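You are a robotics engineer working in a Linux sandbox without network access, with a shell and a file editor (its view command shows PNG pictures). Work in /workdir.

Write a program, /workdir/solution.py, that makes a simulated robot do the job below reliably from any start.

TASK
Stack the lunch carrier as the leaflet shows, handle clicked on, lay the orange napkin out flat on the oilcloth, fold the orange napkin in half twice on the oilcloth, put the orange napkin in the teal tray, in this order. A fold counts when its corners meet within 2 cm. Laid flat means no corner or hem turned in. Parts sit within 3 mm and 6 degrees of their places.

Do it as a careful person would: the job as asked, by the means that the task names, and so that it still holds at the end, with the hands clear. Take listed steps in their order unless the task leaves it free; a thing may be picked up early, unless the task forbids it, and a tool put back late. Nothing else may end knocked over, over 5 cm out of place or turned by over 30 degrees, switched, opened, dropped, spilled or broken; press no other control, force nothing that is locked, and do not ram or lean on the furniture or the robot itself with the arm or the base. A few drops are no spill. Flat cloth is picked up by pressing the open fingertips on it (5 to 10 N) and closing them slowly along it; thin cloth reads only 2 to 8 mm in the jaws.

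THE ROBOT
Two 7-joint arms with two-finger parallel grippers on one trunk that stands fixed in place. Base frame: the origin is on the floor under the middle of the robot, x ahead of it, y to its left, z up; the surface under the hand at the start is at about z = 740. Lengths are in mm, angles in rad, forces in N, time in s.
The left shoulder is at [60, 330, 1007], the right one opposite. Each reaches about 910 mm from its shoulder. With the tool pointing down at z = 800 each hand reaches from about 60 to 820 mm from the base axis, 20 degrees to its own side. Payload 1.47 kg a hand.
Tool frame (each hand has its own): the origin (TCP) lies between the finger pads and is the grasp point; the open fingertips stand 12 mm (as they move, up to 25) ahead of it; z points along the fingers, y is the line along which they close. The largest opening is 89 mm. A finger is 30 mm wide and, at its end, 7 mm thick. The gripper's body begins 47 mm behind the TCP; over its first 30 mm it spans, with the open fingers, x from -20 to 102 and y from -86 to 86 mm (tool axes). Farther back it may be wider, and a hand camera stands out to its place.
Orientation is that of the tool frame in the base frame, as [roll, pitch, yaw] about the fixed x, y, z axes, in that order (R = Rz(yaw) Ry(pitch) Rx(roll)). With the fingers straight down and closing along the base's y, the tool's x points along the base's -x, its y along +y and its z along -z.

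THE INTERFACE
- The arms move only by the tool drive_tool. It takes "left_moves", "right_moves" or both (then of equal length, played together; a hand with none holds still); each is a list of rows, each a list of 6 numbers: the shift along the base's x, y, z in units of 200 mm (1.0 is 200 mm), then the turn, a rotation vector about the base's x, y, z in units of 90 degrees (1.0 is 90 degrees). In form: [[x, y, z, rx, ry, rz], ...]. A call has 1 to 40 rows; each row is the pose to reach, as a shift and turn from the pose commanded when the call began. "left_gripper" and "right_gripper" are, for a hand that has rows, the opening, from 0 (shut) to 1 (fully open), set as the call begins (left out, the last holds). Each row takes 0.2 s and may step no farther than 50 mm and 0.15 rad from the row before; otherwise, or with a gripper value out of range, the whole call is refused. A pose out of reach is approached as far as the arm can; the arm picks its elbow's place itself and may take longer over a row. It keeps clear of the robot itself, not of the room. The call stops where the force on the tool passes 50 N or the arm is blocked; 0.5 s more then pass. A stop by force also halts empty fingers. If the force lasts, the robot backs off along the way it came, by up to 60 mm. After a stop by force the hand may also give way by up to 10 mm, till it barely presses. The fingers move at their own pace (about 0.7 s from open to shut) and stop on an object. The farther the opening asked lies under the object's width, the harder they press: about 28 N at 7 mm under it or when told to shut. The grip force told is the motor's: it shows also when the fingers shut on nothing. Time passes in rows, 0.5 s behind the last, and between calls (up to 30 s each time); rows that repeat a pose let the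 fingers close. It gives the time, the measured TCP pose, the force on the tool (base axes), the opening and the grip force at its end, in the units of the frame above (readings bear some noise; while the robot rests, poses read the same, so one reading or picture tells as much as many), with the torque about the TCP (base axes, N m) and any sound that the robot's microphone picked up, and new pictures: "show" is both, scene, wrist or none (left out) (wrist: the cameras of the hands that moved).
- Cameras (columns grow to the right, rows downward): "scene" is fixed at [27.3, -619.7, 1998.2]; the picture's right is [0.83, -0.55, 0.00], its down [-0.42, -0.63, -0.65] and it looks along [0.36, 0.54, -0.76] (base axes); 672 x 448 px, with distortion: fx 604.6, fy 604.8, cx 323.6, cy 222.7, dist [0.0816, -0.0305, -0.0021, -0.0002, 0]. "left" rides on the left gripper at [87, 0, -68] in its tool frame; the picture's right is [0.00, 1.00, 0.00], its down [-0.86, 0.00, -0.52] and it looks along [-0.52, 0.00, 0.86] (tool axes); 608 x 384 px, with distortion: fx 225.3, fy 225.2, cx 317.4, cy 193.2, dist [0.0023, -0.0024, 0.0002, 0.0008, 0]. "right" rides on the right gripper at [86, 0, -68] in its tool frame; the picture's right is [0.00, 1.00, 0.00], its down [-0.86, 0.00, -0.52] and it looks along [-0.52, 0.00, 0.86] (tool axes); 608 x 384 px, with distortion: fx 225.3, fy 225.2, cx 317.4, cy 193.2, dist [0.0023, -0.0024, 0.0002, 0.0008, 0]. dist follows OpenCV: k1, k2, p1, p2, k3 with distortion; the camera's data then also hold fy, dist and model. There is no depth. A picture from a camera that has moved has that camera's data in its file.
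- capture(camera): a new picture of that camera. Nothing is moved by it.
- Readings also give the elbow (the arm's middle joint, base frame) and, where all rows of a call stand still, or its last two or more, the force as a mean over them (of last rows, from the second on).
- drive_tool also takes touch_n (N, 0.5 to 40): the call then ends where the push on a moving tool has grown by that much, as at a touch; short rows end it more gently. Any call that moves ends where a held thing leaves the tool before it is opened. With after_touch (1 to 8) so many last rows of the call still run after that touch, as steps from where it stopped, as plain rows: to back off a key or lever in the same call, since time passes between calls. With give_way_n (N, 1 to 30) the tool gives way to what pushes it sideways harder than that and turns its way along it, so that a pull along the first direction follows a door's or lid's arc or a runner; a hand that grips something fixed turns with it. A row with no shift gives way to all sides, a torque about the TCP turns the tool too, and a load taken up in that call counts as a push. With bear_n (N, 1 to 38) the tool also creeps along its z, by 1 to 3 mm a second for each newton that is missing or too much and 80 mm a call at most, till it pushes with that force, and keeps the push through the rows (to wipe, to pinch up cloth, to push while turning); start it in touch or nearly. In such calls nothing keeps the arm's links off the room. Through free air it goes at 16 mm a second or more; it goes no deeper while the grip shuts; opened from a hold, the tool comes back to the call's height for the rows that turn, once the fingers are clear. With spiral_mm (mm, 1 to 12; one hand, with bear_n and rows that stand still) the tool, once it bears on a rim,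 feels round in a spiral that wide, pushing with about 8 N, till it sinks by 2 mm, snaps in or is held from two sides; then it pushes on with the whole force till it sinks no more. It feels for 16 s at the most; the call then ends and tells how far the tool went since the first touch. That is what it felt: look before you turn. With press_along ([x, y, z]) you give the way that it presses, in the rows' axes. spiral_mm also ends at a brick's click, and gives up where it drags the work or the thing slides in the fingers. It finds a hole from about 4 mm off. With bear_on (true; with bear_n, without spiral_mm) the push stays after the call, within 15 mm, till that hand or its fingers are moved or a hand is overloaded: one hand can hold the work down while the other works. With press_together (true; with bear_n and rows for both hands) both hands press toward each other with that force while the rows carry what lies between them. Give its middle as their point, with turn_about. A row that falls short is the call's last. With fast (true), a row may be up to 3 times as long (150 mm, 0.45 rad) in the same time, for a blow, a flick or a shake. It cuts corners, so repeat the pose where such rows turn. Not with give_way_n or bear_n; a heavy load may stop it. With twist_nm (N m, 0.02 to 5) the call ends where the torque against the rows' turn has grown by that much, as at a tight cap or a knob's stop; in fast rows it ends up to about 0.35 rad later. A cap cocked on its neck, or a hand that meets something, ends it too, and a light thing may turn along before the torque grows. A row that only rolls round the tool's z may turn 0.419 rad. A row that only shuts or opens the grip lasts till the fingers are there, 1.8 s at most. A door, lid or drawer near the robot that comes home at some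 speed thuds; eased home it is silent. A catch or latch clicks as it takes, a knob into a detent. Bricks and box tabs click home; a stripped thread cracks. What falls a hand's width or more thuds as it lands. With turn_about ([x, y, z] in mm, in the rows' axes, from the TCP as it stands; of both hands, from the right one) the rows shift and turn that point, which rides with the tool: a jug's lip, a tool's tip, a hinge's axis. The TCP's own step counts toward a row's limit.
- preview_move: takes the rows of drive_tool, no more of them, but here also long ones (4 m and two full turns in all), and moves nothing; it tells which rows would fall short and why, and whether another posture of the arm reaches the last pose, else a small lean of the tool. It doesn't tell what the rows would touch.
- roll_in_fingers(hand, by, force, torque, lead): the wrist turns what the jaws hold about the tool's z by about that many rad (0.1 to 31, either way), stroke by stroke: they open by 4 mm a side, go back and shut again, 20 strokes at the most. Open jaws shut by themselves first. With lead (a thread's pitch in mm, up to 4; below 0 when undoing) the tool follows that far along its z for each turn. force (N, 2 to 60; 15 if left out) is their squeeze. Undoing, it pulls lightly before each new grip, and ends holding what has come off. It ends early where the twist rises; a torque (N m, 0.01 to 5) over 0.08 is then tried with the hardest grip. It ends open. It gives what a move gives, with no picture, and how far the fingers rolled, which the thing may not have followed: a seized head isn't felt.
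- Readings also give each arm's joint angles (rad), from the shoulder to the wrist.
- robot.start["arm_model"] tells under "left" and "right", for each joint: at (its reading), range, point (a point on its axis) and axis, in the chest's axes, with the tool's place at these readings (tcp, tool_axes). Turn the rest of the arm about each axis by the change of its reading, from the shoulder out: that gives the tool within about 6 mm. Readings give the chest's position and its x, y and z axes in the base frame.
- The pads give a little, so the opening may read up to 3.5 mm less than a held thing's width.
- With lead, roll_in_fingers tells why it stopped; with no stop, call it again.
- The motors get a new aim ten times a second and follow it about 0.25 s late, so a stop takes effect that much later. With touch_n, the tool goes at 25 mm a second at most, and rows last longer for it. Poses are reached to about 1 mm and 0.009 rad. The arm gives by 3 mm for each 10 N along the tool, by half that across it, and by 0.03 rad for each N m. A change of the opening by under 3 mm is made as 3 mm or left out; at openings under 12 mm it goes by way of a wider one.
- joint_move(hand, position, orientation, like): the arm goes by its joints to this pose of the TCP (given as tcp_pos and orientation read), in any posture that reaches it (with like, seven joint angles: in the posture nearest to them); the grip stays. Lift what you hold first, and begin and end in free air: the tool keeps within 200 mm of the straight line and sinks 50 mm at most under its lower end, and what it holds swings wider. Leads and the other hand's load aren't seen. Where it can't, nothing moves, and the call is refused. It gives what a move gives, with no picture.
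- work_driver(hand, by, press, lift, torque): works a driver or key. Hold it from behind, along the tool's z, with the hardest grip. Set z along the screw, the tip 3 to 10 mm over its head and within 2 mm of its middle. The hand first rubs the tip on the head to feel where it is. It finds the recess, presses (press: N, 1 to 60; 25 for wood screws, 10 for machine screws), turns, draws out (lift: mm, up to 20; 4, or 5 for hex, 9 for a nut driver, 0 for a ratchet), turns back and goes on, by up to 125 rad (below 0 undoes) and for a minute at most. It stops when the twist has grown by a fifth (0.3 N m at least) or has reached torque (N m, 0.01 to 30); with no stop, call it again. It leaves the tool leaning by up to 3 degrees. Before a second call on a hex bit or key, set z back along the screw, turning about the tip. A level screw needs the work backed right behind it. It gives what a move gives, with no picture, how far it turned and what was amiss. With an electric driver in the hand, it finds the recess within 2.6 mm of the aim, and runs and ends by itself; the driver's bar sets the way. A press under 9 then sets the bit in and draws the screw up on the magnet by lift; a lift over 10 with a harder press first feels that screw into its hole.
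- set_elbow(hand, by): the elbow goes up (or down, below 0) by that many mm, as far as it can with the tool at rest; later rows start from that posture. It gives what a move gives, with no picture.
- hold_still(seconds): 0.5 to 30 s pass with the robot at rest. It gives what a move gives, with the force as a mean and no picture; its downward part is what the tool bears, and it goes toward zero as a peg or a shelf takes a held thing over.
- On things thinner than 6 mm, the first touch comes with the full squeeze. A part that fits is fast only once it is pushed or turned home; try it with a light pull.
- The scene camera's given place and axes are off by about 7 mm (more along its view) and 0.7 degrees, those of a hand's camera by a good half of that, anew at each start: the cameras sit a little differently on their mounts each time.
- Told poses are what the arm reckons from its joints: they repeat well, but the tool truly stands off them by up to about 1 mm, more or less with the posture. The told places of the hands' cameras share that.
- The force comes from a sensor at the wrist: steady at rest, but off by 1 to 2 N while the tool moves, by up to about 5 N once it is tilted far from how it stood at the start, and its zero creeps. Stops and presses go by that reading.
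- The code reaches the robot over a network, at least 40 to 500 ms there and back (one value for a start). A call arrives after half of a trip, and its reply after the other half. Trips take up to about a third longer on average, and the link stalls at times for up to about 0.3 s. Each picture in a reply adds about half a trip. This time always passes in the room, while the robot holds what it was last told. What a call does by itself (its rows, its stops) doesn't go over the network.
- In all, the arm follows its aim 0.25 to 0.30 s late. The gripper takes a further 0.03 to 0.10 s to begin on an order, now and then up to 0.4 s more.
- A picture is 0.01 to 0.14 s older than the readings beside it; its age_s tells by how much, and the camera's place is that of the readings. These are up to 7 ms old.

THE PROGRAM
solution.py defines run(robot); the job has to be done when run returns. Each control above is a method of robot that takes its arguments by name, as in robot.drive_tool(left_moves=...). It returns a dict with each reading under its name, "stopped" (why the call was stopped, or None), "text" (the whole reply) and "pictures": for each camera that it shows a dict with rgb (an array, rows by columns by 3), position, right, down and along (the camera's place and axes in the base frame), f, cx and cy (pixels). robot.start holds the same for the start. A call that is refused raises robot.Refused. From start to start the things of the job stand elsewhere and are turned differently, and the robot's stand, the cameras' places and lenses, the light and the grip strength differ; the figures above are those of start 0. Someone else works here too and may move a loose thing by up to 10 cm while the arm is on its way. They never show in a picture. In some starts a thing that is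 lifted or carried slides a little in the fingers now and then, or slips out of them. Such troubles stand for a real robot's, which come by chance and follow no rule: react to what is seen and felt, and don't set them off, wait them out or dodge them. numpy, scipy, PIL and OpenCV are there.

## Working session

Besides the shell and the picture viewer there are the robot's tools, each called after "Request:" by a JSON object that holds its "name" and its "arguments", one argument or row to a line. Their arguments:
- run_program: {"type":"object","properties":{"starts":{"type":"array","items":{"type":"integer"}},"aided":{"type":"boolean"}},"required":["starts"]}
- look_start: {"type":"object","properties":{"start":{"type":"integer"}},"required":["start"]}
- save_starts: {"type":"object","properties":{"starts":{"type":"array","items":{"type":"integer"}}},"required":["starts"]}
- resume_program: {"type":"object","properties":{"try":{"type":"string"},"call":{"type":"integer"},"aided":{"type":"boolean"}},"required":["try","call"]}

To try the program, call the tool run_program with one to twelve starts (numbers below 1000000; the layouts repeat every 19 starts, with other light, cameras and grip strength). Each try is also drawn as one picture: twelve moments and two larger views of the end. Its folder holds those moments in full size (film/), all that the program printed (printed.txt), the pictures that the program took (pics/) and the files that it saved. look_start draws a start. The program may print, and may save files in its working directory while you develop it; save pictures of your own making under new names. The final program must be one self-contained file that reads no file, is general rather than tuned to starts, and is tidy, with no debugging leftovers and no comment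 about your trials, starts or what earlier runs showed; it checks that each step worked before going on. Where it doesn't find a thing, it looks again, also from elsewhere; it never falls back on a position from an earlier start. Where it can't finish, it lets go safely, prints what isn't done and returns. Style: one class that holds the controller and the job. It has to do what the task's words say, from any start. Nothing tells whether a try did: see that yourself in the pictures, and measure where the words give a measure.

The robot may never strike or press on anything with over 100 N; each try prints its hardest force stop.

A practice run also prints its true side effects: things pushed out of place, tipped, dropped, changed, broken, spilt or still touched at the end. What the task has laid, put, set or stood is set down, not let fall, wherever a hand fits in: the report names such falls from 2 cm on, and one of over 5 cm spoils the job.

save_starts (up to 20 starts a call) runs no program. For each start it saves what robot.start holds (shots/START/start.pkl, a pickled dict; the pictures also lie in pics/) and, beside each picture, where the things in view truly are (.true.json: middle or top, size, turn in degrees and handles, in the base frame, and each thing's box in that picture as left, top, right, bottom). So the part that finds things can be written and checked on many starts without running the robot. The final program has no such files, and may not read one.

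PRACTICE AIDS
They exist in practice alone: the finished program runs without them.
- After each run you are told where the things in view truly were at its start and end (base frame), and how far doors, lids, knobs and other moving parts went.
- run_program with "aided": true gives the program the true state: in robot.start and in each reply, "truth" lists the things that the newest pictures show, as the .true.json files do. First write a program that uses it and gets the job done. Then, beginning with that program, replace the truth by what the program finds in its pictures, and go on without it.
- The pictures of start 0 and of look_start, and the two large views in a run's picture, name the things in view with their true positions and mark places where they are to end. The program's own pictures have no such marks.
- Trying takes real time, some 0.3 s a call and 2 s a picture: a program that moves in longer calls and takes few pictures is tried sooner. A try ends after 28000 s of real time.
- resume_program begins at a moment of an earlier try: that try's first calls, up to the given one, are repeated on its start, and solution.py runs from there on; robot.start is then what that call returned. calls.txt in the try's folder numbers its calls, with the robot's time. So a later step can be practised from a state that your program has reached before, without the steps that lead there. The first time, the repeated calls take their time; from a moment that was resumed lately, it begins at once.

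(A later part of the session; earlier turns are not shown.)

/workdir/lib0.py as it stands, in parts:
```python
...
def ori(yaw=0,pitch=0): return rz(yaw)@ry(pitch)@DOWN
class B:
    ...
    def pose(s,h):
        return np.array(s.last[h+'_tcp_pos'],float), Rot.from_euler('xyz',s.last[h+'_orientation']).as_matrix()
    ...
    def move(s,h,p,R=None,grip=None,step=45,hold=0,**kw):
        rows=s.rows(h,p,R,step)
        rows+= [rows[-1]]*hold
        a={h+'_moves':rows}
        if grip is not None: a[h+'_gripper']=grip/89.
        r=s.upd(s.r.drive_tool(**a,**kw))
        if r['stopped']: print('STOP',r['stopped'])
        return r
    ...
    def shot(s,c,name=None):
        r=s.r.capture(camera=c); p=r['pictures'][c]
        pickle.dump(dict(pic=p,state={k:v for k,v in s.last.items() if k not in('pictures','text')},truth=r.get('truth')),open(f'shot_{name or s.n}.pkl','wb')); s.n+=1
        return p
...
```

```bash
cd /workdir; ls -R runs/002_start1 | head -70; cat runs/002_start1/calls.txt | head -50
```

```text
runs/002_start1:
calls.txt
film
film.png
pics
printed.txt
shot_0.pkl
shot_1.pkl
shot_10.pkl
shot_11.pkl
shot_12.pkl
shot_2.pkl
shot_3.pkl
shot_4.pkl
shot_5.pkl
shot_6.pkl
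shot_7.pkl
shot_8.pkl
shot_9.pkl
solution.py

runs/002_start1/film:
00_0s.png
01_6s.png
02_13s.png
03_13s.png
04_19s.png
05_24s.png
06_29s.png
07_35s.png
08_41s.png
09_41s.png
10_46s.png
11_51s.png

runs/002_start1/pics:
000_left.json
000_left.png
000_right.json
000_right.png
000_scene.json
000_scene.png
003_right.json
003_right.png
006_right.json
006_right.png
008_right.json
008_right.png
010_right.json
010_right.png
013_right.json
013_right.png
019_right.json
019_right.png
023_right.json
023_right.png
028_right.json
028_right.png
033_right.json
033_right.png
038_right.json
038_right.png
042_right.json
042_right.png
047_right.json
047_right.png
052_right.json
052_right.png
1 1.9 s drive_tool
2 3.7 s drive_tool
3 4.0 s capture
4 5.5 s drive_tool
5 5.8 s capture
6 7.9 s drive_tool
7 8.1 s capture
8 10.1 s drive_tool
9 10.3 s capture
10 12.7 s drive_tool
11 12.9 s capture
12 16.1 s drive_tool
13 17.3 s drive_tool
14 18.8 s drive_tool
15 19.8 s drive_tool
16 20.0 s capture
17 21.2 s drive_tool
18 22.5 s drive_tool
19 23.6 s drive_tool
20 23.9 s capture
21 25.0 s drive_tool
22 26.0 s drive_tool
23 27.0 s drive_tool
24 27.3 s capture
25 28.4 s drive_tool
26 29.4 s drive_tool
27 30.4 s drive_tool
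28 30.7 s capture
29 31.8 s drive_tool
30 33.5 s drive_tool
31 35.1 s drive_tool
32 35.4 s capture
33 37.1 s drive_tool
34 38.3 s drive_tool
35 39.3 s drive_tool
36 39.6 s capture
37 40.7 s drive_tool
38 43.9 s drive_tool
39 45.6 s drive_tool
40 45.9 s capture
41 47.8 s drive_tool
42 49.0 s drive_tool
43 50.6 s drive_tool
44 50.9 s capture
```

View /workdir/runs/002_start1/film.png

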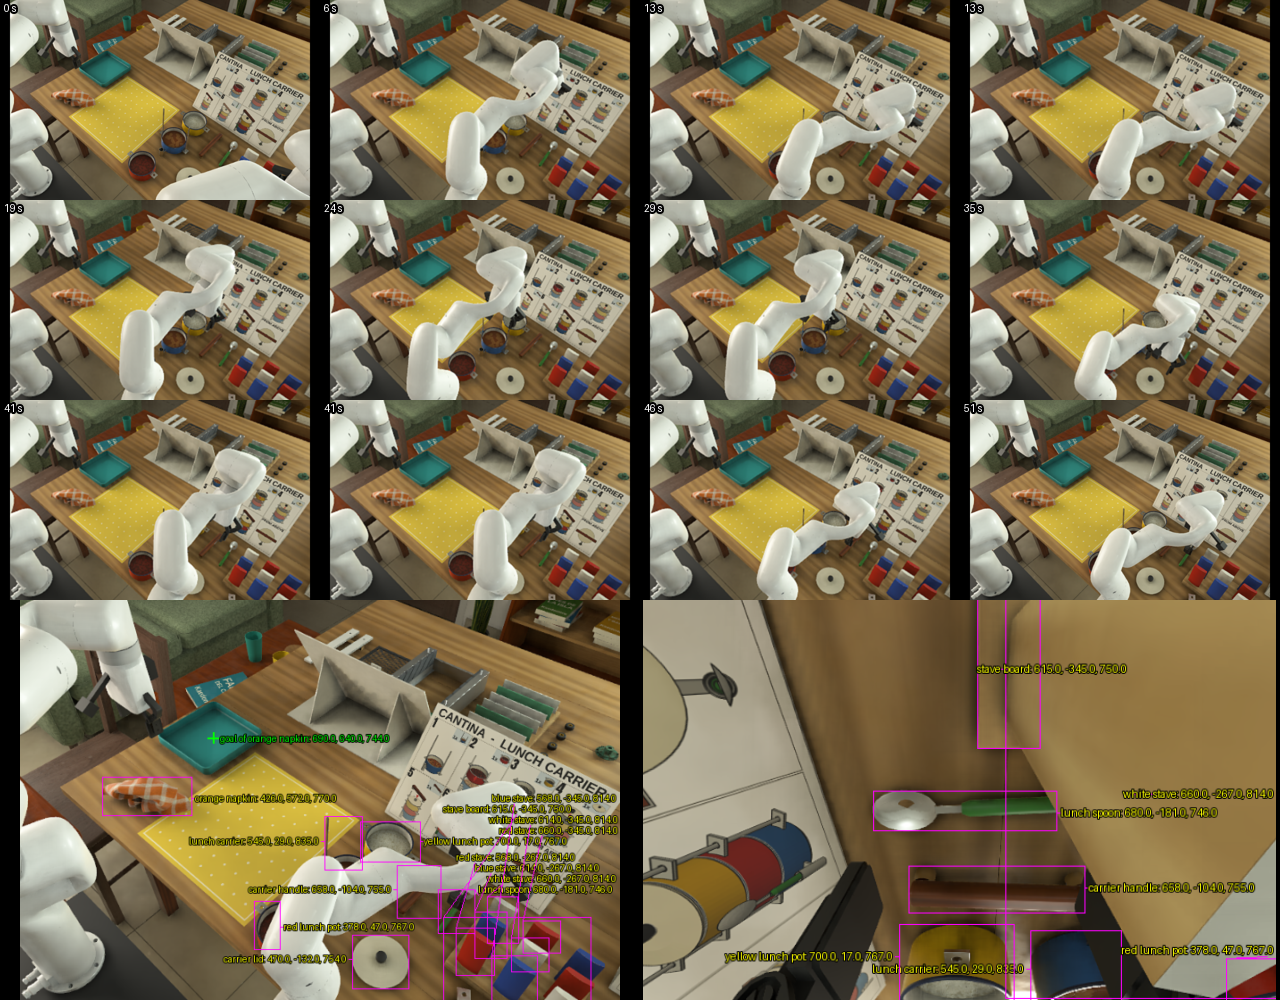

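```bash
cd /workdir; python3 -c "
import cv2,numpy as np
d='runs/002_start1/pics/'
ims=[cv2.rotate(cv2.imread(d+f'{i:03d}_right.png'),cv2.ROTATE_180) for i in (3,6,8,10,13)]
cv2.imwrite('tmp/a.png',np.vstack([np.hstack(ims[1:3]),np.hstack(ims[3:5])]))
cv2.imwrite('tmp/b.png',cv2.resize(ims[0],None,fx=2,fy=2,interpolation=cv2.INTER_CUBIC))
ims=[cv2.imread(d+f'{i:03d}_right.png') for i in (19,23,28,38,42,47)]
cv2.imwrite('tmp/c.png',np.vstack([np.hstack(ims[0:2]),np.hstack(ims[2:4]),np.hstack(ims[4:6])]))
"
```

```text
(no output)
```

View /workdir/tmp/a.png

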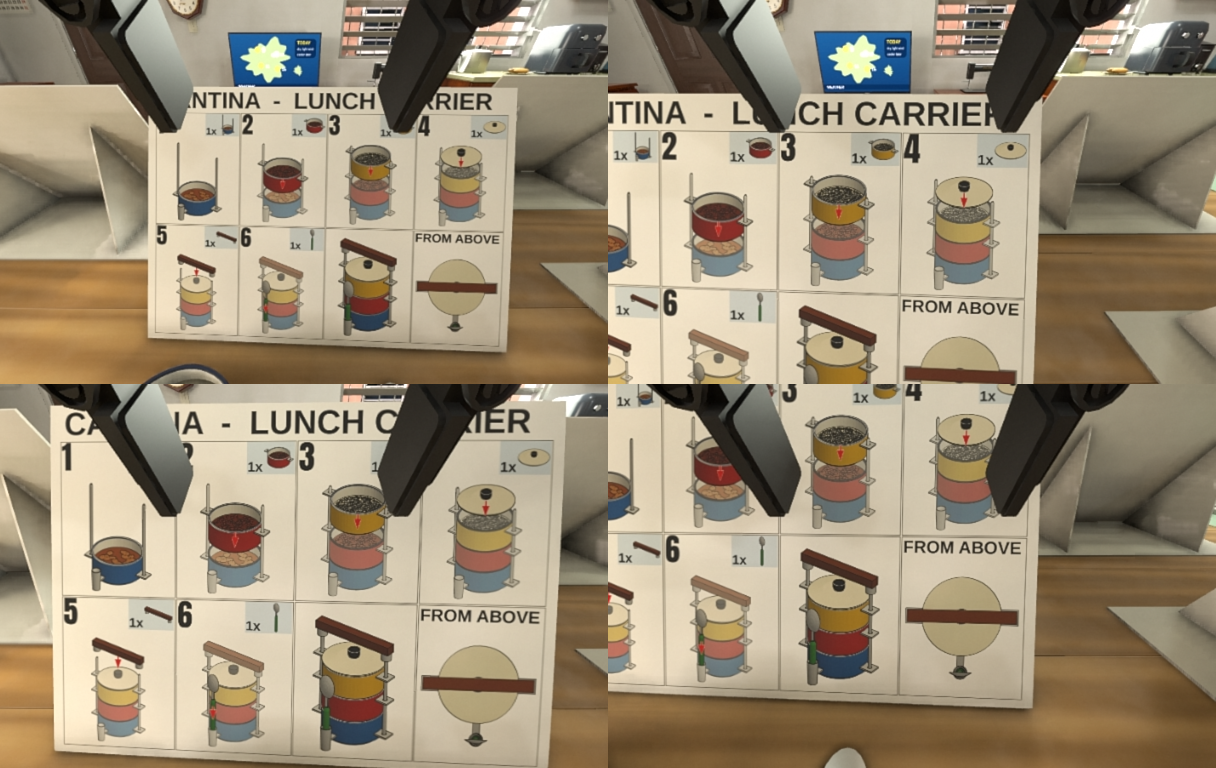

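View /workdir/tmp/c.png

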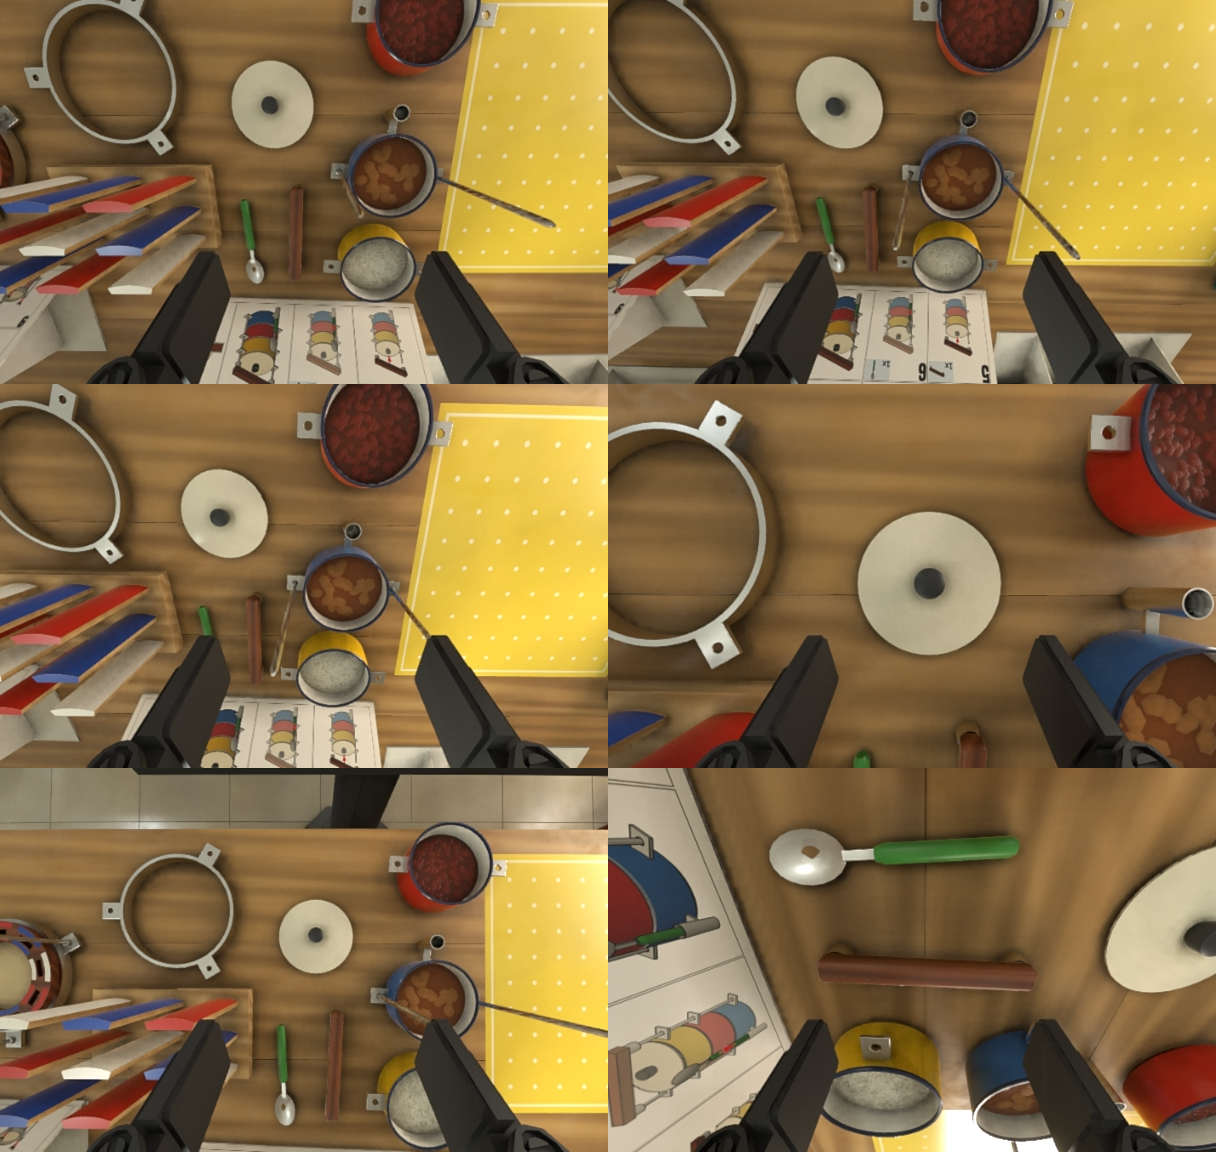

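```bash
cd /workdir; python3 -c "
import cv2,numpy as np
d='runs/002_start1/pics/'
a=cv2.rotate(cv2.imread(d+'013_right.png'),cv2.ROTATE_180)[140:320,0:430]
b=cv2.rotate(cv2.imread(d+'010_right.png'),cv2.ROTATE_180)[200:380,50:480]
cv2.imwrite('tmp/a.png',cv2.resize(np.vstack([a,b]),None,fx=3,fy=3,interpolation=cv2.INTER_CUBIC))
"; cat shots/9/pics/000_scene.true.json | python3 -c "
import json,sys
for t in json.load(sys.stdin)['things']: print(t)" | head -8;  cat shots/13/pics/000_*.true.json | grep -o '{"name": "teal tray[^}]*}' | head -1; cat shots/15/pics/000_*.true.json | grep -o '{"name": "[a-z ]*leaflet[^}]*}' | head -1; cat shots/1/pics/000_*.true.json | grep -o '{"name": "lunch carrier[^}]*}' | head -1
```

```text
{'name': 'lunch carrier', 'centre': [548.0, 49.0, 835.0], 'size': [158.0, 145.0, 191.0], 'yaw': -85.0, 'tilt': 0, 'foot_top_z': [740.0, 931.0], 'box': [331, 139, 356, 209]}
{'name': 'red lunch pot', 'centre': [372.0, 70.0, 767.0], 'size': [158.0, 111.0, 54.0], 'yaw': -89.0, 'tilt': 0, 'foot_top_z': [740.0, 794.0], 'box': [385, 192, 421, 225]}
{'name': 'yellow lunch pot', 'centre': [702.0, 20.0, 767.0], 'size': [158.0, 111.0, 54.0], 'yaw': -90.0, 'tilt': 0, 'foot_top_z': [740.0, 794.0], 'box': [297, 160, 329, 192]}
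{'name': 'carrier lid', 'centre': [461.0, -113.0, 754.0], 'size': [112.0, 112.0, 29.0], 'yaw': -85.0, 'tilt': 0, 'foot_top_z': [740.0, 769.0], 'box': [388, 167, 408, 187]}
{'name': 'lunch spoon', 'centre': [637.0, -163.0, 746.0], 'size': [32.0, 12.0, 151.0], 'yaw': 90.0, 'tilt': 90, 'foot_top_z': [737.0, 755.0], 'box': [329, 154, 356, 162]}
{'name': 'carrier handle', 'centre': [638.0, -110.0, 749.0], 'size': [154.0, 18.0, 30.0], 'yaw': 2.0, 'tilt': 90, 'foot_top_z': [740.0, 758.0], 'box': [324, 158, 356, 169]}
{'name': 'orange napkin', 'centre': [473.0, 607.0, 763.0], 'corners': [[421.0, 724.0, 745.0], [501.0, 501.0, 741.0], [527.0, 526.0, 750.0], [479.0, 729.0, 744.0]], 'top_z': 808.0, 'own_corners': [[509.0, 612.0, 741.0], [501.0, 501.0, 741.0], [527.0, 526.0, 750.0], [441.0, 727.0, 741.0]], 'lies_open': 0.2, 'box': [287, 292, 333, 369]}
{'name': 'oilcloth', 'top': [540.0, 320.0, 740.0], 'size': [380.0, 400.0], 'yaw': -90.0}
{"name": "teal tray", "centre": [690.0, 590.0, 755.0], "size": [220.0, 220.0, 30.0], "yaw": -90.0, "tilt": 0, "foot_top_z": [740.0, 770.0], "box": [305, 214, 415, 293]}
{"name": "leaflet", "centre": [906.0, -213.0, 873.0], "size": [420.0, 193.0, 265.0], "yaw": -89.0, "tilt": 0, "foot_top_z": [740.0, 1005.0], "box": [-3, 280, 175, 397]}
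{"name": "lunch carrier", "centre": [545.0, 29.0, 835.0], "size": [158.0, 145.0, 191.0], "yaw": -93.0, "tilt": 0, "foot_top_z": [740.0, 931.0], "box": [-3, 148, 126, 268]}
```

View /workdir/tmp/a.png

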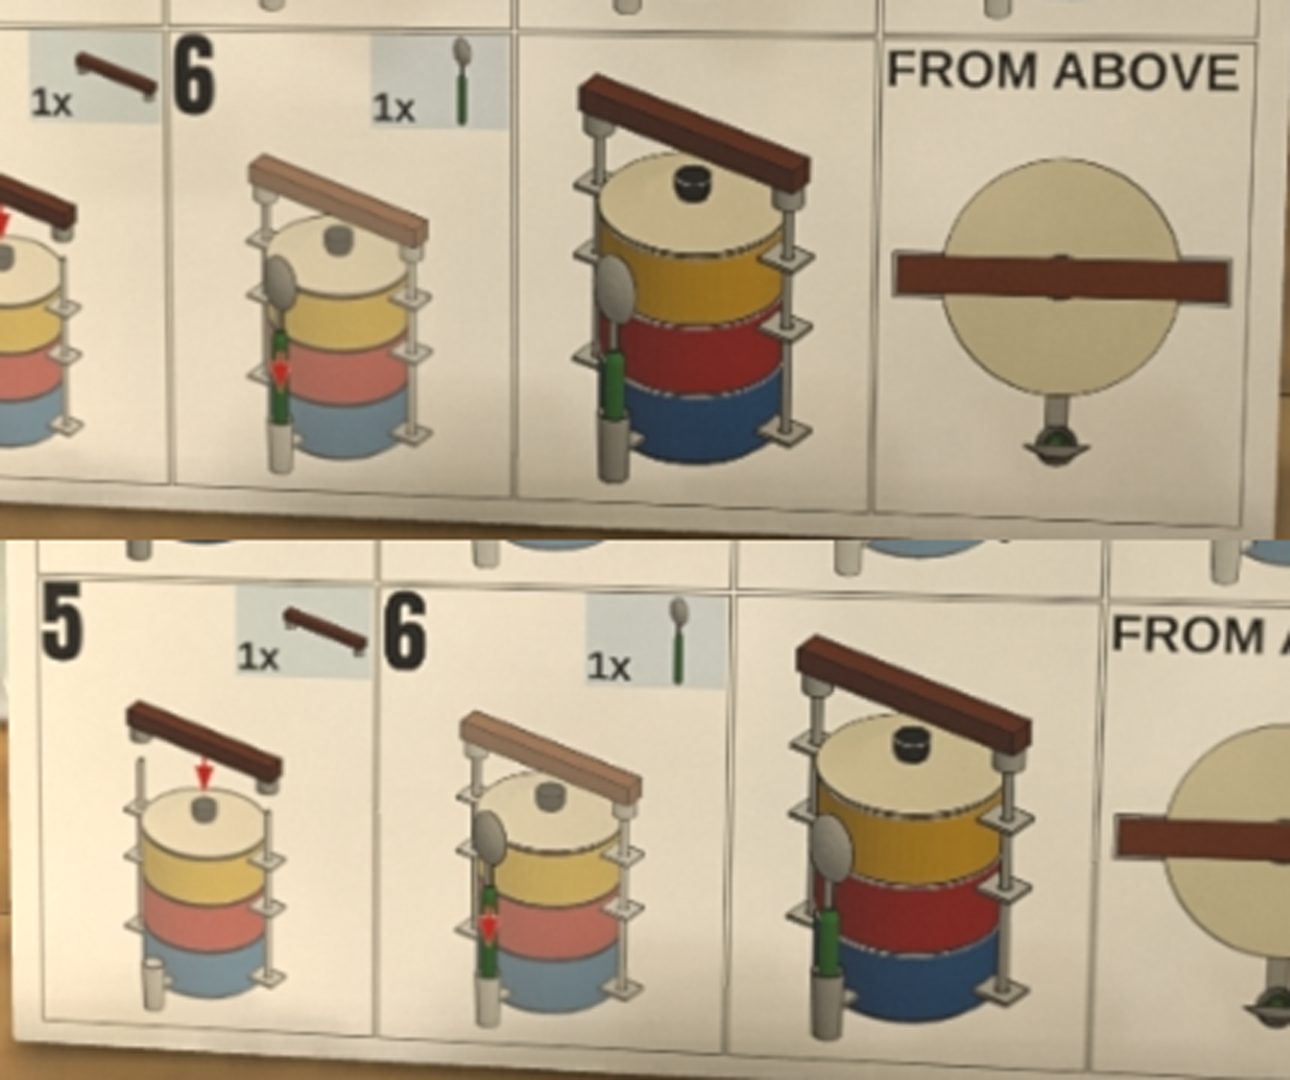

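```bash
cd /workdir; cat > exp.py <<'EOF'
import time
def run(robot):
    b=B(robot)
    T={t['name']:t for t in robot.start['truth']}
    o=np.array(T['oilcloth']['top']); c=np.array(T['lunch carrier']['centre'])
    def turn(h,p,yaw,pit):
        p0,R0=b.pose(h)
        y0=b.yaw[h]
        while abs(yaw-y0)>100:
            y0+=np.sign(yaw-y0)*90; b.move(h,(p0+p)/2,ori(y0,0))
        b.yaw[h]=yaw
        r=b.move(h,p,ori(yaw,pit))
        print(h,np.round(p),yaw,pit,r[h+'_tcp_pos'],r[h+'_joint angles'])
        return r
    def look(h,tg,d,yaw,pit,name):
        R=ori(yaw,pit); al=R@np.array([-.518,0,.855])
        p=np.array(tg)-al*d-R@np.array([87,0,-68.])
        turn(h,p,yaw,pit); b.shot(h,name)
    b.yaw=dict(left=0,right=0)
    h='left'
    for i,(yaw,pit,d) in enumerate([(45,0,330),(90,30,300),(180,10,280),(225,30,350),(270,0,330)]):
        look(h,o+[-40,30,0],d,yaw,pit,f'calL{i}')
    look(h,T['orange napkin']['centre'],300,270,30,'nap')
    turn(h,np.array([400,550,1100]),180,0)
    h='right'
    turn(h,np.array([450,-100,1050]),90,0)
    for i,(yaw,pit,d) in enumerate([(90,0,400),(90,-20,450),(135,10,380),(180,20,350),(225,20,360)]):
        look(h,o+[-100,-110,0],d,yaw,pit,f'calR{i}')
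    turn(h,np.array([500,0,1050]),180,0)
    look(h,[c[0]+7,c[1],931],150,180,15,'rod0')
    look(h,[c[0]+7,c[1],931],150,135,0,'rod1')
    look(h,[c[0]+7,c[1]-67,931],130,90,-10,'rod2')
    turn(h,np.array([400,-20,1000]),90,0)
    r=np.array(T['red lunch pot']['centre'])
    look(h,r+[0,0,27],150,90,30,'pot0')
    look(h,r+[0,-30,27],170,90,-15,'pot1')
    look(h,r+[0,0,27],170,135,10,'pot2')
    turn(h,np.array([430,-20,1000]),90,0)
    look(h,[c[0]-70,c[1],780],150,90,-10,'sock')
    turn(h,np.array([430,-50,1000]),90,0)
    turn(h,np.array([600,-100,1000]),90,0)
    look(h,T['carrier handle']['centre'],200,45,0,'handle')
    turn(h,np.array([600,-100,1000]),90,0)
    turn(h,np.array([750,-100,1050]),90,0)
    look(h,[906-50,-113-150,873-70],150,20,-20,'leaf')
EOF
cat lib0.py exp.py > solution.py
```

```text
(no output)
```

```bash
cd /workdir; python3 - <<'EOF'
s=open('exp.py').read()
s=s.replace("turn(h,np.array([750,-100,1050]),90,0)","turn(h,np.array([700,-150,1000]),20,-15)").replace("look(h,[906-50,-113-150,873-70],150,20,-20,'leaf')","look(h,[850,-190,800],175,10,-25,'leaf')")
open('exp.py','w').write(s)
EOF
cat lib0.py exp.py > solution.py
```

```text
(no output)
```

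Request:
{"name": "run_program", "arguments": {
  "starts": [1],
  "aided": true
}}

```text
start 1: the program ran to its end; ended at 75 s after 49 calls; force stops 0; side effects: none; picture: runs/003_start1/film.png
truly, at the start (base frame, mm): lunch carrier middle [545.0, 29.0, 835.0], turned -93.0 degrees; red lunch pot middle [378.0, 47.0, 767.0], turned -92.0 degrees; yellow lunch pot middle [700.0, 17.0, 767.0], turned -92.0 degrees; carrier lid middle [470.0, -132.0, 754.0], turned -90.0 degrees; lunch spoon middle [680.0, -181.0, 746.0], turned 93.0 degrees; carrier handle middle [658.0, -104.0, 755.0], turned -3.0 degrees; orange napkin middle [426.0, 572.0, 770.0], its own corners [[468.0, 579.0, 741.0], [479.0, 473.0, 741.0], [488.0, 542.0, 762.0], [380.0, 664.0, 742.0]], 16% lying open; oilcloth top [540.0, 320.0, 740.0], turned -90.0 degrees; lunch tray top [690.0, 640.0, 744.0], turned -90.0 degrees; white stave middle [568.0, -423.0, 814.0], turned -90.0 degrees; blue stave middle [568.0, -345.0, 814.0], turned -90.0 degrees; red stave middle [614.0, -423.0, 814.0], turned -90.0 degrees; white stave middle [614.0, -345.0, 814.0], turned -90.0 degrees; red stave middle [568.0, -267.0, 814.0], turned -90.0 degrees; blue stave middle [660.0, -423.0, 814.0], turned -90.0 degrees; tension hoop middle [444.0, -333.0, 748.0], turned -60.0 degrees
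truly, at the end (base frame, mm): lunch carrier middle [545.0, 29.0, 835.0], turned -93.0 degrees; red lunch pot middle [378.0, 47.0, 767.0], turned -92.0 degrees; yellow lunch pot middle [700.0, 17.0, 767.0], turned -92.0 degrees; lunch spoon middle [680.0, -181.0, 746.0], turned 93.0 degrees; carrier handle middle [658.0, -104.0, 755.0], turned -3.0 degrees; orange napkin middle [426.0, 572.0, 770.0], its own corners [[468.0, 579.0, 741.0], [479.0, 473.0, 741.0], [488.0, 542.0, 762.0], [380.0, 664.0, 742.0]], 16% lying open; oilcloth top [540.0, 320.0, 740.0], turned -90.0 degrees; lunch tray top [690.0, 640.0, 744.0], turned -90.0 degrees; leaflet middle [889.0, -115.0, 873.0], turned -92.0 degrees; white stave middle [660.0, -267.0, 814.0], turned -90.0 degrees; blue stave middle [614.0, -267.0, 814.0], turned -90.0 degrees; red stave middle [660.0, -345.0, 814.0], turned -90.0 degrees; white stave middle [614.0, -345.0, 814.0], turned -90.0 degrees; red stave middle [568.0, -267.0, 814.0], turned -90.0 degrees; stave board middle [615.0, -345.0, 750.0], turned -90.0 degrees; blue stave middle [660.0, -423.0, 814.0], turned -90.0 degrees
47, 2.004, 1.354, 2.049, 0.433]
left [426. 537. 967.] 270 30 [426.0, 536.5, 967.6] [-2.042, -1.738, 1.103, 2.334, 1.201, 1.527, 0.293]
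left [ 400  550 1100] 180 0 [400.0, 550.1, 1099.6] [-2.22, -0.883, 1.005, 1.855, 0.733, 1.791, -1.239]
right [ 450 -100 1050] 90 0 [450.6, -101.1, 1049.9] [-0.627, -0.208, 1.058, 1.904, 0.183, 1.342, 1.95]
right [ 440.   90. 1014.] 90 0 [440.1, 89.9, 1014.6] [0.021, 0.525, 1.091, 1.491, -0.469, 1.408, 2.702]
right [440. -36. 988.] 90 -20 [439.5, -35.2, 988.1] [-1.234, 0.405, 1.894, 2.178, -0.133, 0.883, 2.29]
right [ 485.  165. 1012.] 135 10 [486.1, 163.9, 1012.4] [0.576, 0.876, 0.855, 0.799, -0.78, 1.719, 1.916]
right [450. 210. 990.] 180 20 [449.0, 211.7, 987.9] [0.44, 0.752, 0.99, 1.269, -0.976, 1.372, 1.438]
right [448. 218. 999.] 225 20 [447.8, 218.0, 1000.1] [0.159, 0.778, 1.225, 1.438, -0.942, 1.147, 0.656]
right [ 500    0 1050] 180 0 [500.1, -0.2, 1050.1] [-0.305, 0.576, 1.321, 1.464, -0.552, 1.524, 0.998]
right [527.  29. 987.] 180 15 [527.6, 29.0, 987.1] [-0.272, 0.546, 1.237, 1.698, -0.787, 1.176, 1.166]
right [545.  36. 991.] 135 0 [544.5, 35.8, 990.8] [-0.014, 0.698, 1.028, 1.304, -0.586, 1.457, 1.754]
right [552. -26. 977.] 90 -10 [553.0, -26.6, 976.8] [-0.349, 0.492, 1.042, 1.662, -0.309, 1.124, 2.307]
right [ 400  -20 1000] 90 0 [399.4, -18.5, 1000.0] [-0.552, -0.161, 1.227, 1.998, 0.162, 1.203, 2.182]
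right [378.  85. 842.] 90 30 [378.4, 83.8, 842.5] [0.48, 0.86, 0.831, 1.4, -0.742, 1.686, 2.978]
right [378.  -4. 868.] 90 -15 [377.3, -2.8, 868.2] [-0.833, 0.361, 1.567, 2.41, -0.311, 0.574, 2.52]
right [369.  56. 870.] 135 10 [369.0, 54.3, 869.5] [-0.08, 0.483, 1.15, 2.025, -0.696, 1.079, 2.213]
right [ 430  -20 1000] 90 0 [429.7, -19.3, 999.9] [-0.635, 0.115, 1.386, 1.916, -0.122, 1.206, 2.363]
right [475.  28. 841.] 90 -10 [475.3, 27.9, 841.7] [-0.23, 0.588, 0.988, 1.984, -0.511, 0.763, 2.581]
right [ 430  -50 1000] 90 0 [430.1, -49.0, 999.1] [-1.103, 0.171, 1.826, 1.988, -0.178, 1.201, 2.365]
right [ 600 -100 1000] 90 0 [599.0, -99.2, 999.7] [-1.997, -0.618, 2.079, 1.41, 0.538, 1.426, 1.656]
right [ 646. -116.  858.] 45 0 [646.7, -117.5, 858.2] [-2.098, -0.923, 2.096, 1.438, 0.815, 1.244, 2.269]
right [ 600 -100 1000] 90 0 [600.6, -100.0, 1000.8] [-1.983, -0.627, 2.056, 1.412, 0.548, 1.424, 1.653]
right [ 700 -150 1000] 20 -15 [700.2, -149.2, 999.8] [-2.11, -0.794, 1.937, 1.361, 0.864, 1.232, 2.628]
right [ 813. -197.  872.] 10 -25 [812.5, -197.7, 872.8] [-2.403, -1.129, 2.1, 1.162, 1.145, 0.922, 2.655]
```

```bash
cd /workdir; cat > tl.py <<'EOF'
import pickle,cv2,numpy as np,glob,json,os
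def S(run,name): return pickle.load(open(glob.glob(f'runs/{run}*/shot_{name}.pkl')[0],'rb'))
def bgr(p): return np.ascontiguousarray(p['rgb'][:,:,::-1])
def mont(ims,cols=2,out='tmp/a.png',scale=1):
    ims=list(ims)
    h=max(i.shape[0] for i in ims); w=max(i.shape[1] for i in ims)
    ims=[cv2.copyMakeBorder(i if i.ndim==3 else cv2.cvtColor(i,cv2.COLOR_GRAY2BGR),0,h-i.shape[0],0,w-i.shape[1],cv2.BORDER_CONSTANT) for i in ims]
    while len(ims)%cols: ims.append(np.zeros_like(ims[0]))
    m=np.vstack([np.hstack(ims[i:i+cols]) for i in range(0,len(ims),cols)])
    if scale!=1: m=cv2.resize(m,None,fx=scale,fy=scale,interpolation=cv2.INTER_CUBIC if scale>1 else cv2.INTER_AREA)
    cv2.imwrite(out,m)
EOF
python3 -c "
from tl import *
mont([bgr(S('003',n)['pic']) for n in 'rod0 rod2 pot0 pot1 sock handle'.split()])
mont([bgr(S('003',n)['pic']) for n in 'calL0 calL2 calR0 calR3 nap leaf'.split()],out='tmp/b.png')
"; head -8 runs/003*/printed.txt
```

```text
left [441. 291. 954.] 45 0 [441.2, 290.6, 954.4] [-1.689, -1.529, 1.037, 2.232, 1.187, 1.958, 3.06]
left [500. 385. 937.] 90 30 [456.1, 318.9, 949.9] [-2.358, -2.019, 0.653, 2.131, 1.607, 2.716, 3.056]
left [527. 350. 919.] 180 10 [456.1, 318.9, 949.9] [-2.358, -2.019, 0.653, 2.131, 1.607, 2.716, 3.056]
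left [476. 326. 987.] 225 30 [456.1, 318.9, 949.9] [-2.358, -2.019, 0.653, 2.131, 1.607, 2.716, 3.056]
left [500. 434. 954.] 270 0 [500.1, 433.2, 954.3] [-2.231, -1.59, 1.047, 2.004, 1.354, 2.049, 0.433]
left [426. 537. 967.] 270 30 [426.0, 536.5, 967.6] [-2.042, -1.738, 1.103, 2.334, 1.201, 1.527, 0.293]
left [ 400  550 1100] 180 0 [400.0, 550.1, 1099.6] [-2.22, -0.883, 1.005, 1.855, 0.733, 1.791, -1.239]
right [ 450 -100 1050] 90 0 [450.6, -101.1, 1049.9] [-0.627, -0.208, 1.058, 1.904, 0.183, 1.342, 1.95]
```

View /workdir/tmp/a.png

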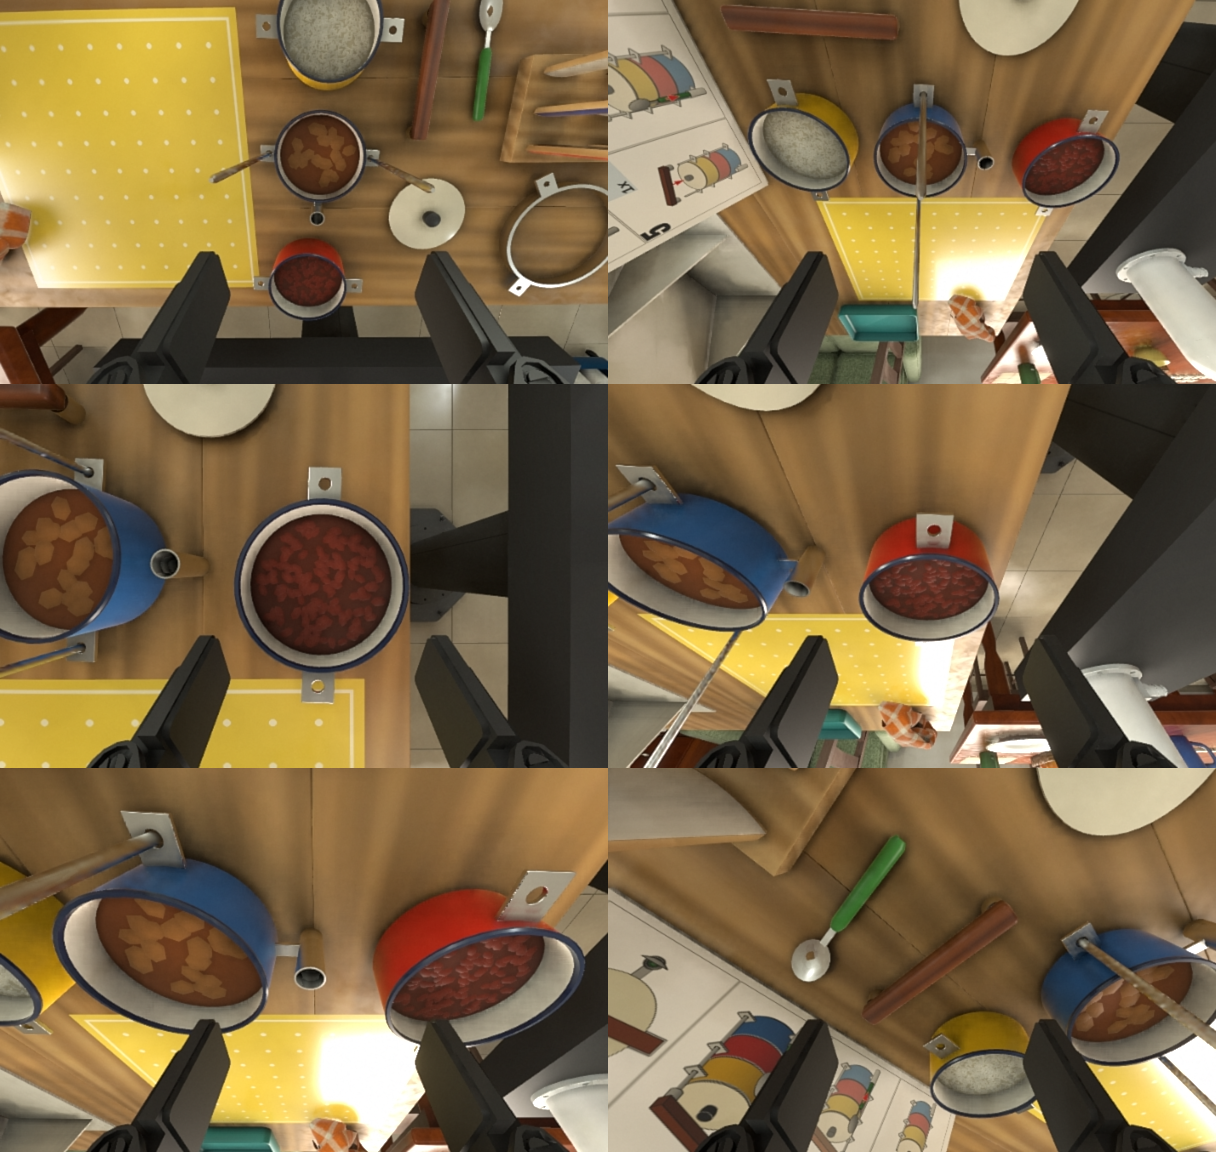

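View /workdir/tmp/b.png

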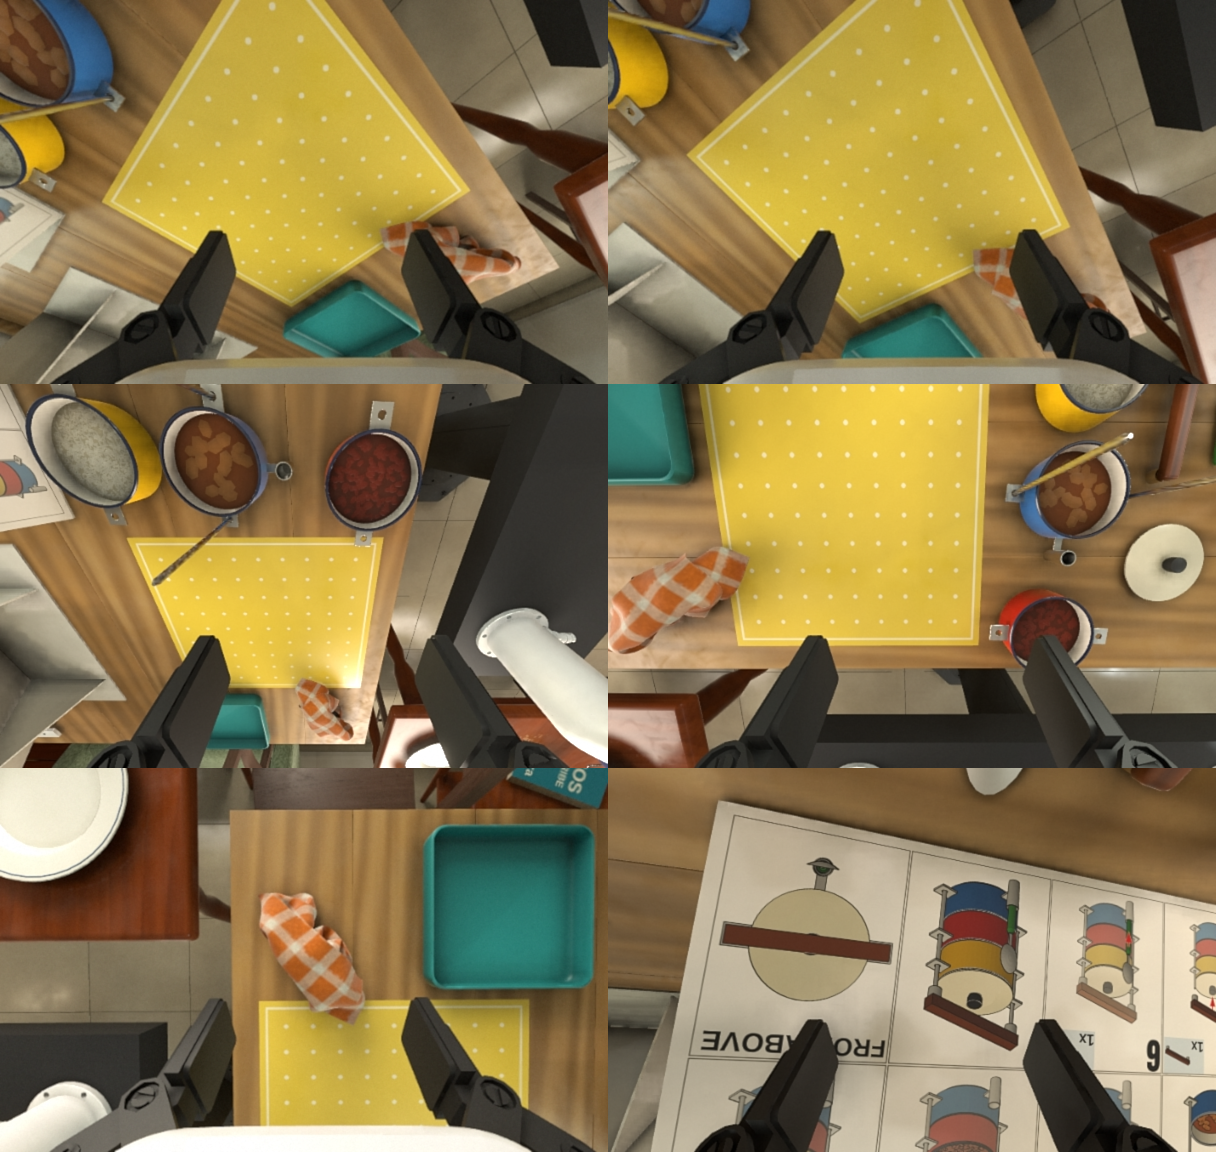

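```bash
cd /workdir; cat > cal0.py <<'EOF'
from tl import *
from scipy.spatial.transform import Rotation as Rot
np.set_printoptions(precision=2,suppress=True,linewidth=160)
for i in range(19):
    d=pickle.load(open(f'shots/{i}/start.pkl','rb'))
    s=''
    for h in ('left','right'):
        p=d['pictures'][h]; R=Rot.from_euler('xyz',d[h+'_orientation']).as_matrix()
        s+=f"{R.T@(p['position']-d[h+'_tcp_pos'])} {R.T@p['along']} {R.T@p['right']} {p['cx']},{p['cy']} {p['dist'][:2]}| "
    print(i,s)
mont([cv2.imread(f'shots/{i}/pics/000_{h}.png') for i in range(2,19,2) for h in ('left','right')],4,scale=0.55)
EOF
python3 cal0.py;  python3 -c "
from tl import *
a=bgr(S('003','leaf')['pic'])[60:300,90:560]
cv2.imwrite('tmp/b.png',cv2.resize(cv2.rotate(a,cv2.ROTATE_180),None,fx=3,fy=3,interpolation=cv2.INTER_CUBIC))"
```

```text
0 [ 85.46   0.01 -68.17] [-0.52  0.    0.86] [-0.  1. -0.] 317.4,193.2 [ 0. -0.]| [ 86.8   -0.38 -68.1 ] [-0.52  0.    0.86] [-0.  1. -0.] 317.4,193.2 [ 0. -0.]| 
1 [ 86.9   -0.43 -67.8 ] [-0.52  0.    0.86] [ 0.  1. -0.] 317.4,193.2 [ 0. -0.]| [ 86.7    0.39 -68.1 ] [-0.52 -0.    0.86] [-0.  1.  0.] 317.4,193.2 [ 0. -0.]| 
2 [ 85.94   0.31 -67.93] [-0.52  0.    0.86] [-0.  1. -0.] 317.4,193.2 [ 0. -0.]| [ 86.2   -0.12 -68.2 ] [-0.52 -0.    0.86] [-0.  1. -0.] 317.4,193.2 [ 0. -0.]| 
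3 [ 87.    -0.43 -68.  ] [-0.52 -0.    0.86] [0. 1. 0.] 317.4,193.2 [ 0. -0.]| [ 86.9    0.68 -68.  ] [-0.52 -0.    0.86] [-0.  1.  0.] 317.4,193.2 [ 0. -0.]| 
4 [ 86.7   0.6 -68.1] [-0.52  0.    0.85] [ 0.  1. -0.] 317.4,193.2 [ 0. -0.]| [ 86.34   0.28 -67.93] [-0.52  0.    0.85] [0. 1. 0.] 317.4,193.2 [ 0. -0.]| 
5 [ 87.4   -0.01 -67.8 ] [-0.52 -0.    0.86] [-0.  1.  0.] 317.4,193.2 [ 0. -0.]| [ 86.6    0.62 -68.2 ] [-0.52 -0.    0.86] [-0.  1. -0.] 317.4,193.2 [ 0. -0.]| 
6 [ 86.7   -0.31 -67.9 ] [-0.52  0.    0.86] [ 0.  1. -0.] 317.4,193.2 [ 0. -0.]| [ 87.1    0.12 -68.  ] [-0.52  0.    0.86] [ 0.  1. -0.] 317.4,193.2 [ 0. -0.]| 
7 [ 85.96  -0.05 -67.87] [-0.52 -0.    0.86] [0. 1. 0.] 317.4,193.2 [ 0. -0.]| [ 86.4   -0.19 -67.9 ] [-0.52 -0.    0.86] [0. 1. 0.] 317.4,193.2 [ 0. -0.]| 
8 [ 86.1  -0.5 -67.9] [-0.52  0.    0.86] [-0.  1. -0.] 317.4,193.2 [ 0. -0.]| [ 87.1   -0.31 -68.4 ] [-0.52  0.    0.86] [ 0.  1. -0.] 317.4,193.2 [ 0. -0.]| 
9 [ 86.9   -0.71 -68.  ] [-0.52 -0.    0.86] [-0.  1. -0.] 317.4,193.2 [ 0. -0.]| [ 86.8    0.39 -68.2 ] [-0.52  0.    0.86] [-0.  1. -0.] 317.4,193.2 [ 0. -0.]| 
10 [ 87.1    0.58 -67.8 ] [-0.52 -0.    0.86] [-0.  1.  0.] 317.4,193.2 [ 0. -0.]| [ 85.9    0.11 -68.1 ] [-0.52 -0.    0.86] [-0.  1.  0.] 317.4,193.2 [ 0. -0.]| 
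11 [ 84.3    0.47 -63.7 ] [-0.52  0.    0.85] [0. 1. 0.] 317.4,193.2 [ 0. -0.]| [ 86.1    0.13 -68.1 ] [-0.52  0.    0.86] [ 0.  1. -0.] 317.4,193.2 [ 0. -0.]| 
12 [ 86.2   -0.53 -67.7 ] [-0.52  0.    0.86] [ 0.  1. -0.] 317.4,193.2 [ 0. -0.]| [ 86.8  -0.1 -67.9] [-0.52 -0.    0.86] [-0.  1.  0.] 317.4,193.2 [ 0. -0.]| 
13 [ 85.6   -0.39 -67.7 ] [-0.52  0.    0.86] [-0.  1. -0.] 317.4,193.2 [ 0. -0.]| [ 86.9   -0.18 -67.9 ] [-0.52  0.    0.86] [-0.  1. -0.] 317.4,193.2 [ 0. -0.]| 
14 [ 86.57   0.82 -67.95] [-0.52 -0.    0.85] [-0.  1.  0.] 317.4,193.2 [ 0. -0.]| [ 86.3    0.18 -68.2 ] [-0.52 -0.    0.86] [-0.  1.  0.] 317.4,193.2 [ 0. -0.]| 
15 [ 86.2   -0.69 -68.  ] [-0.52  0.    0.86] [ 0.  1. -0.] 317.4,193.2 [ 0. -0.]| [ 87.1   -0.17 -68.2 ] [-0.52  0.    0.86] [ 0.  1. -0.] 317.4,193.2 [ 0. -0.]| 
16 [ 85.9    0.16 -68.26] [-0.52 -0.    0.86] [0. 1. 0.] 317.4,193.2 [ 0. -0.]| [ 86.7   -0.39 -68.  ] [-0.52 -0.    0.86] [-0.  1.  0.] 317.4,193.2 [ 0. -0.]| 
17 [ 86.3    0.78 -67.8 ] [-0.52 -0.    0.86] [0. 1. 0.] 317.4,193.2 [ 0. -0.]| [ 86.2   -0.18 -68.  ] [-0.52  0.    0.86] [0. 1. 0.] 317.4,193.2 [ 0. -0.]| 
18 [ 85.8  -0.4 -67.9] [-0.52  0.    0.85] [-0.  1. -0.] 317.4,193.2 [ 0. -0.]| [ 86.7   -0.31 -68.1 ] [-0.52  0.    0.86] [-0.  1. -0.] 317.4,193.2 [ 0. -0.]| 
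```

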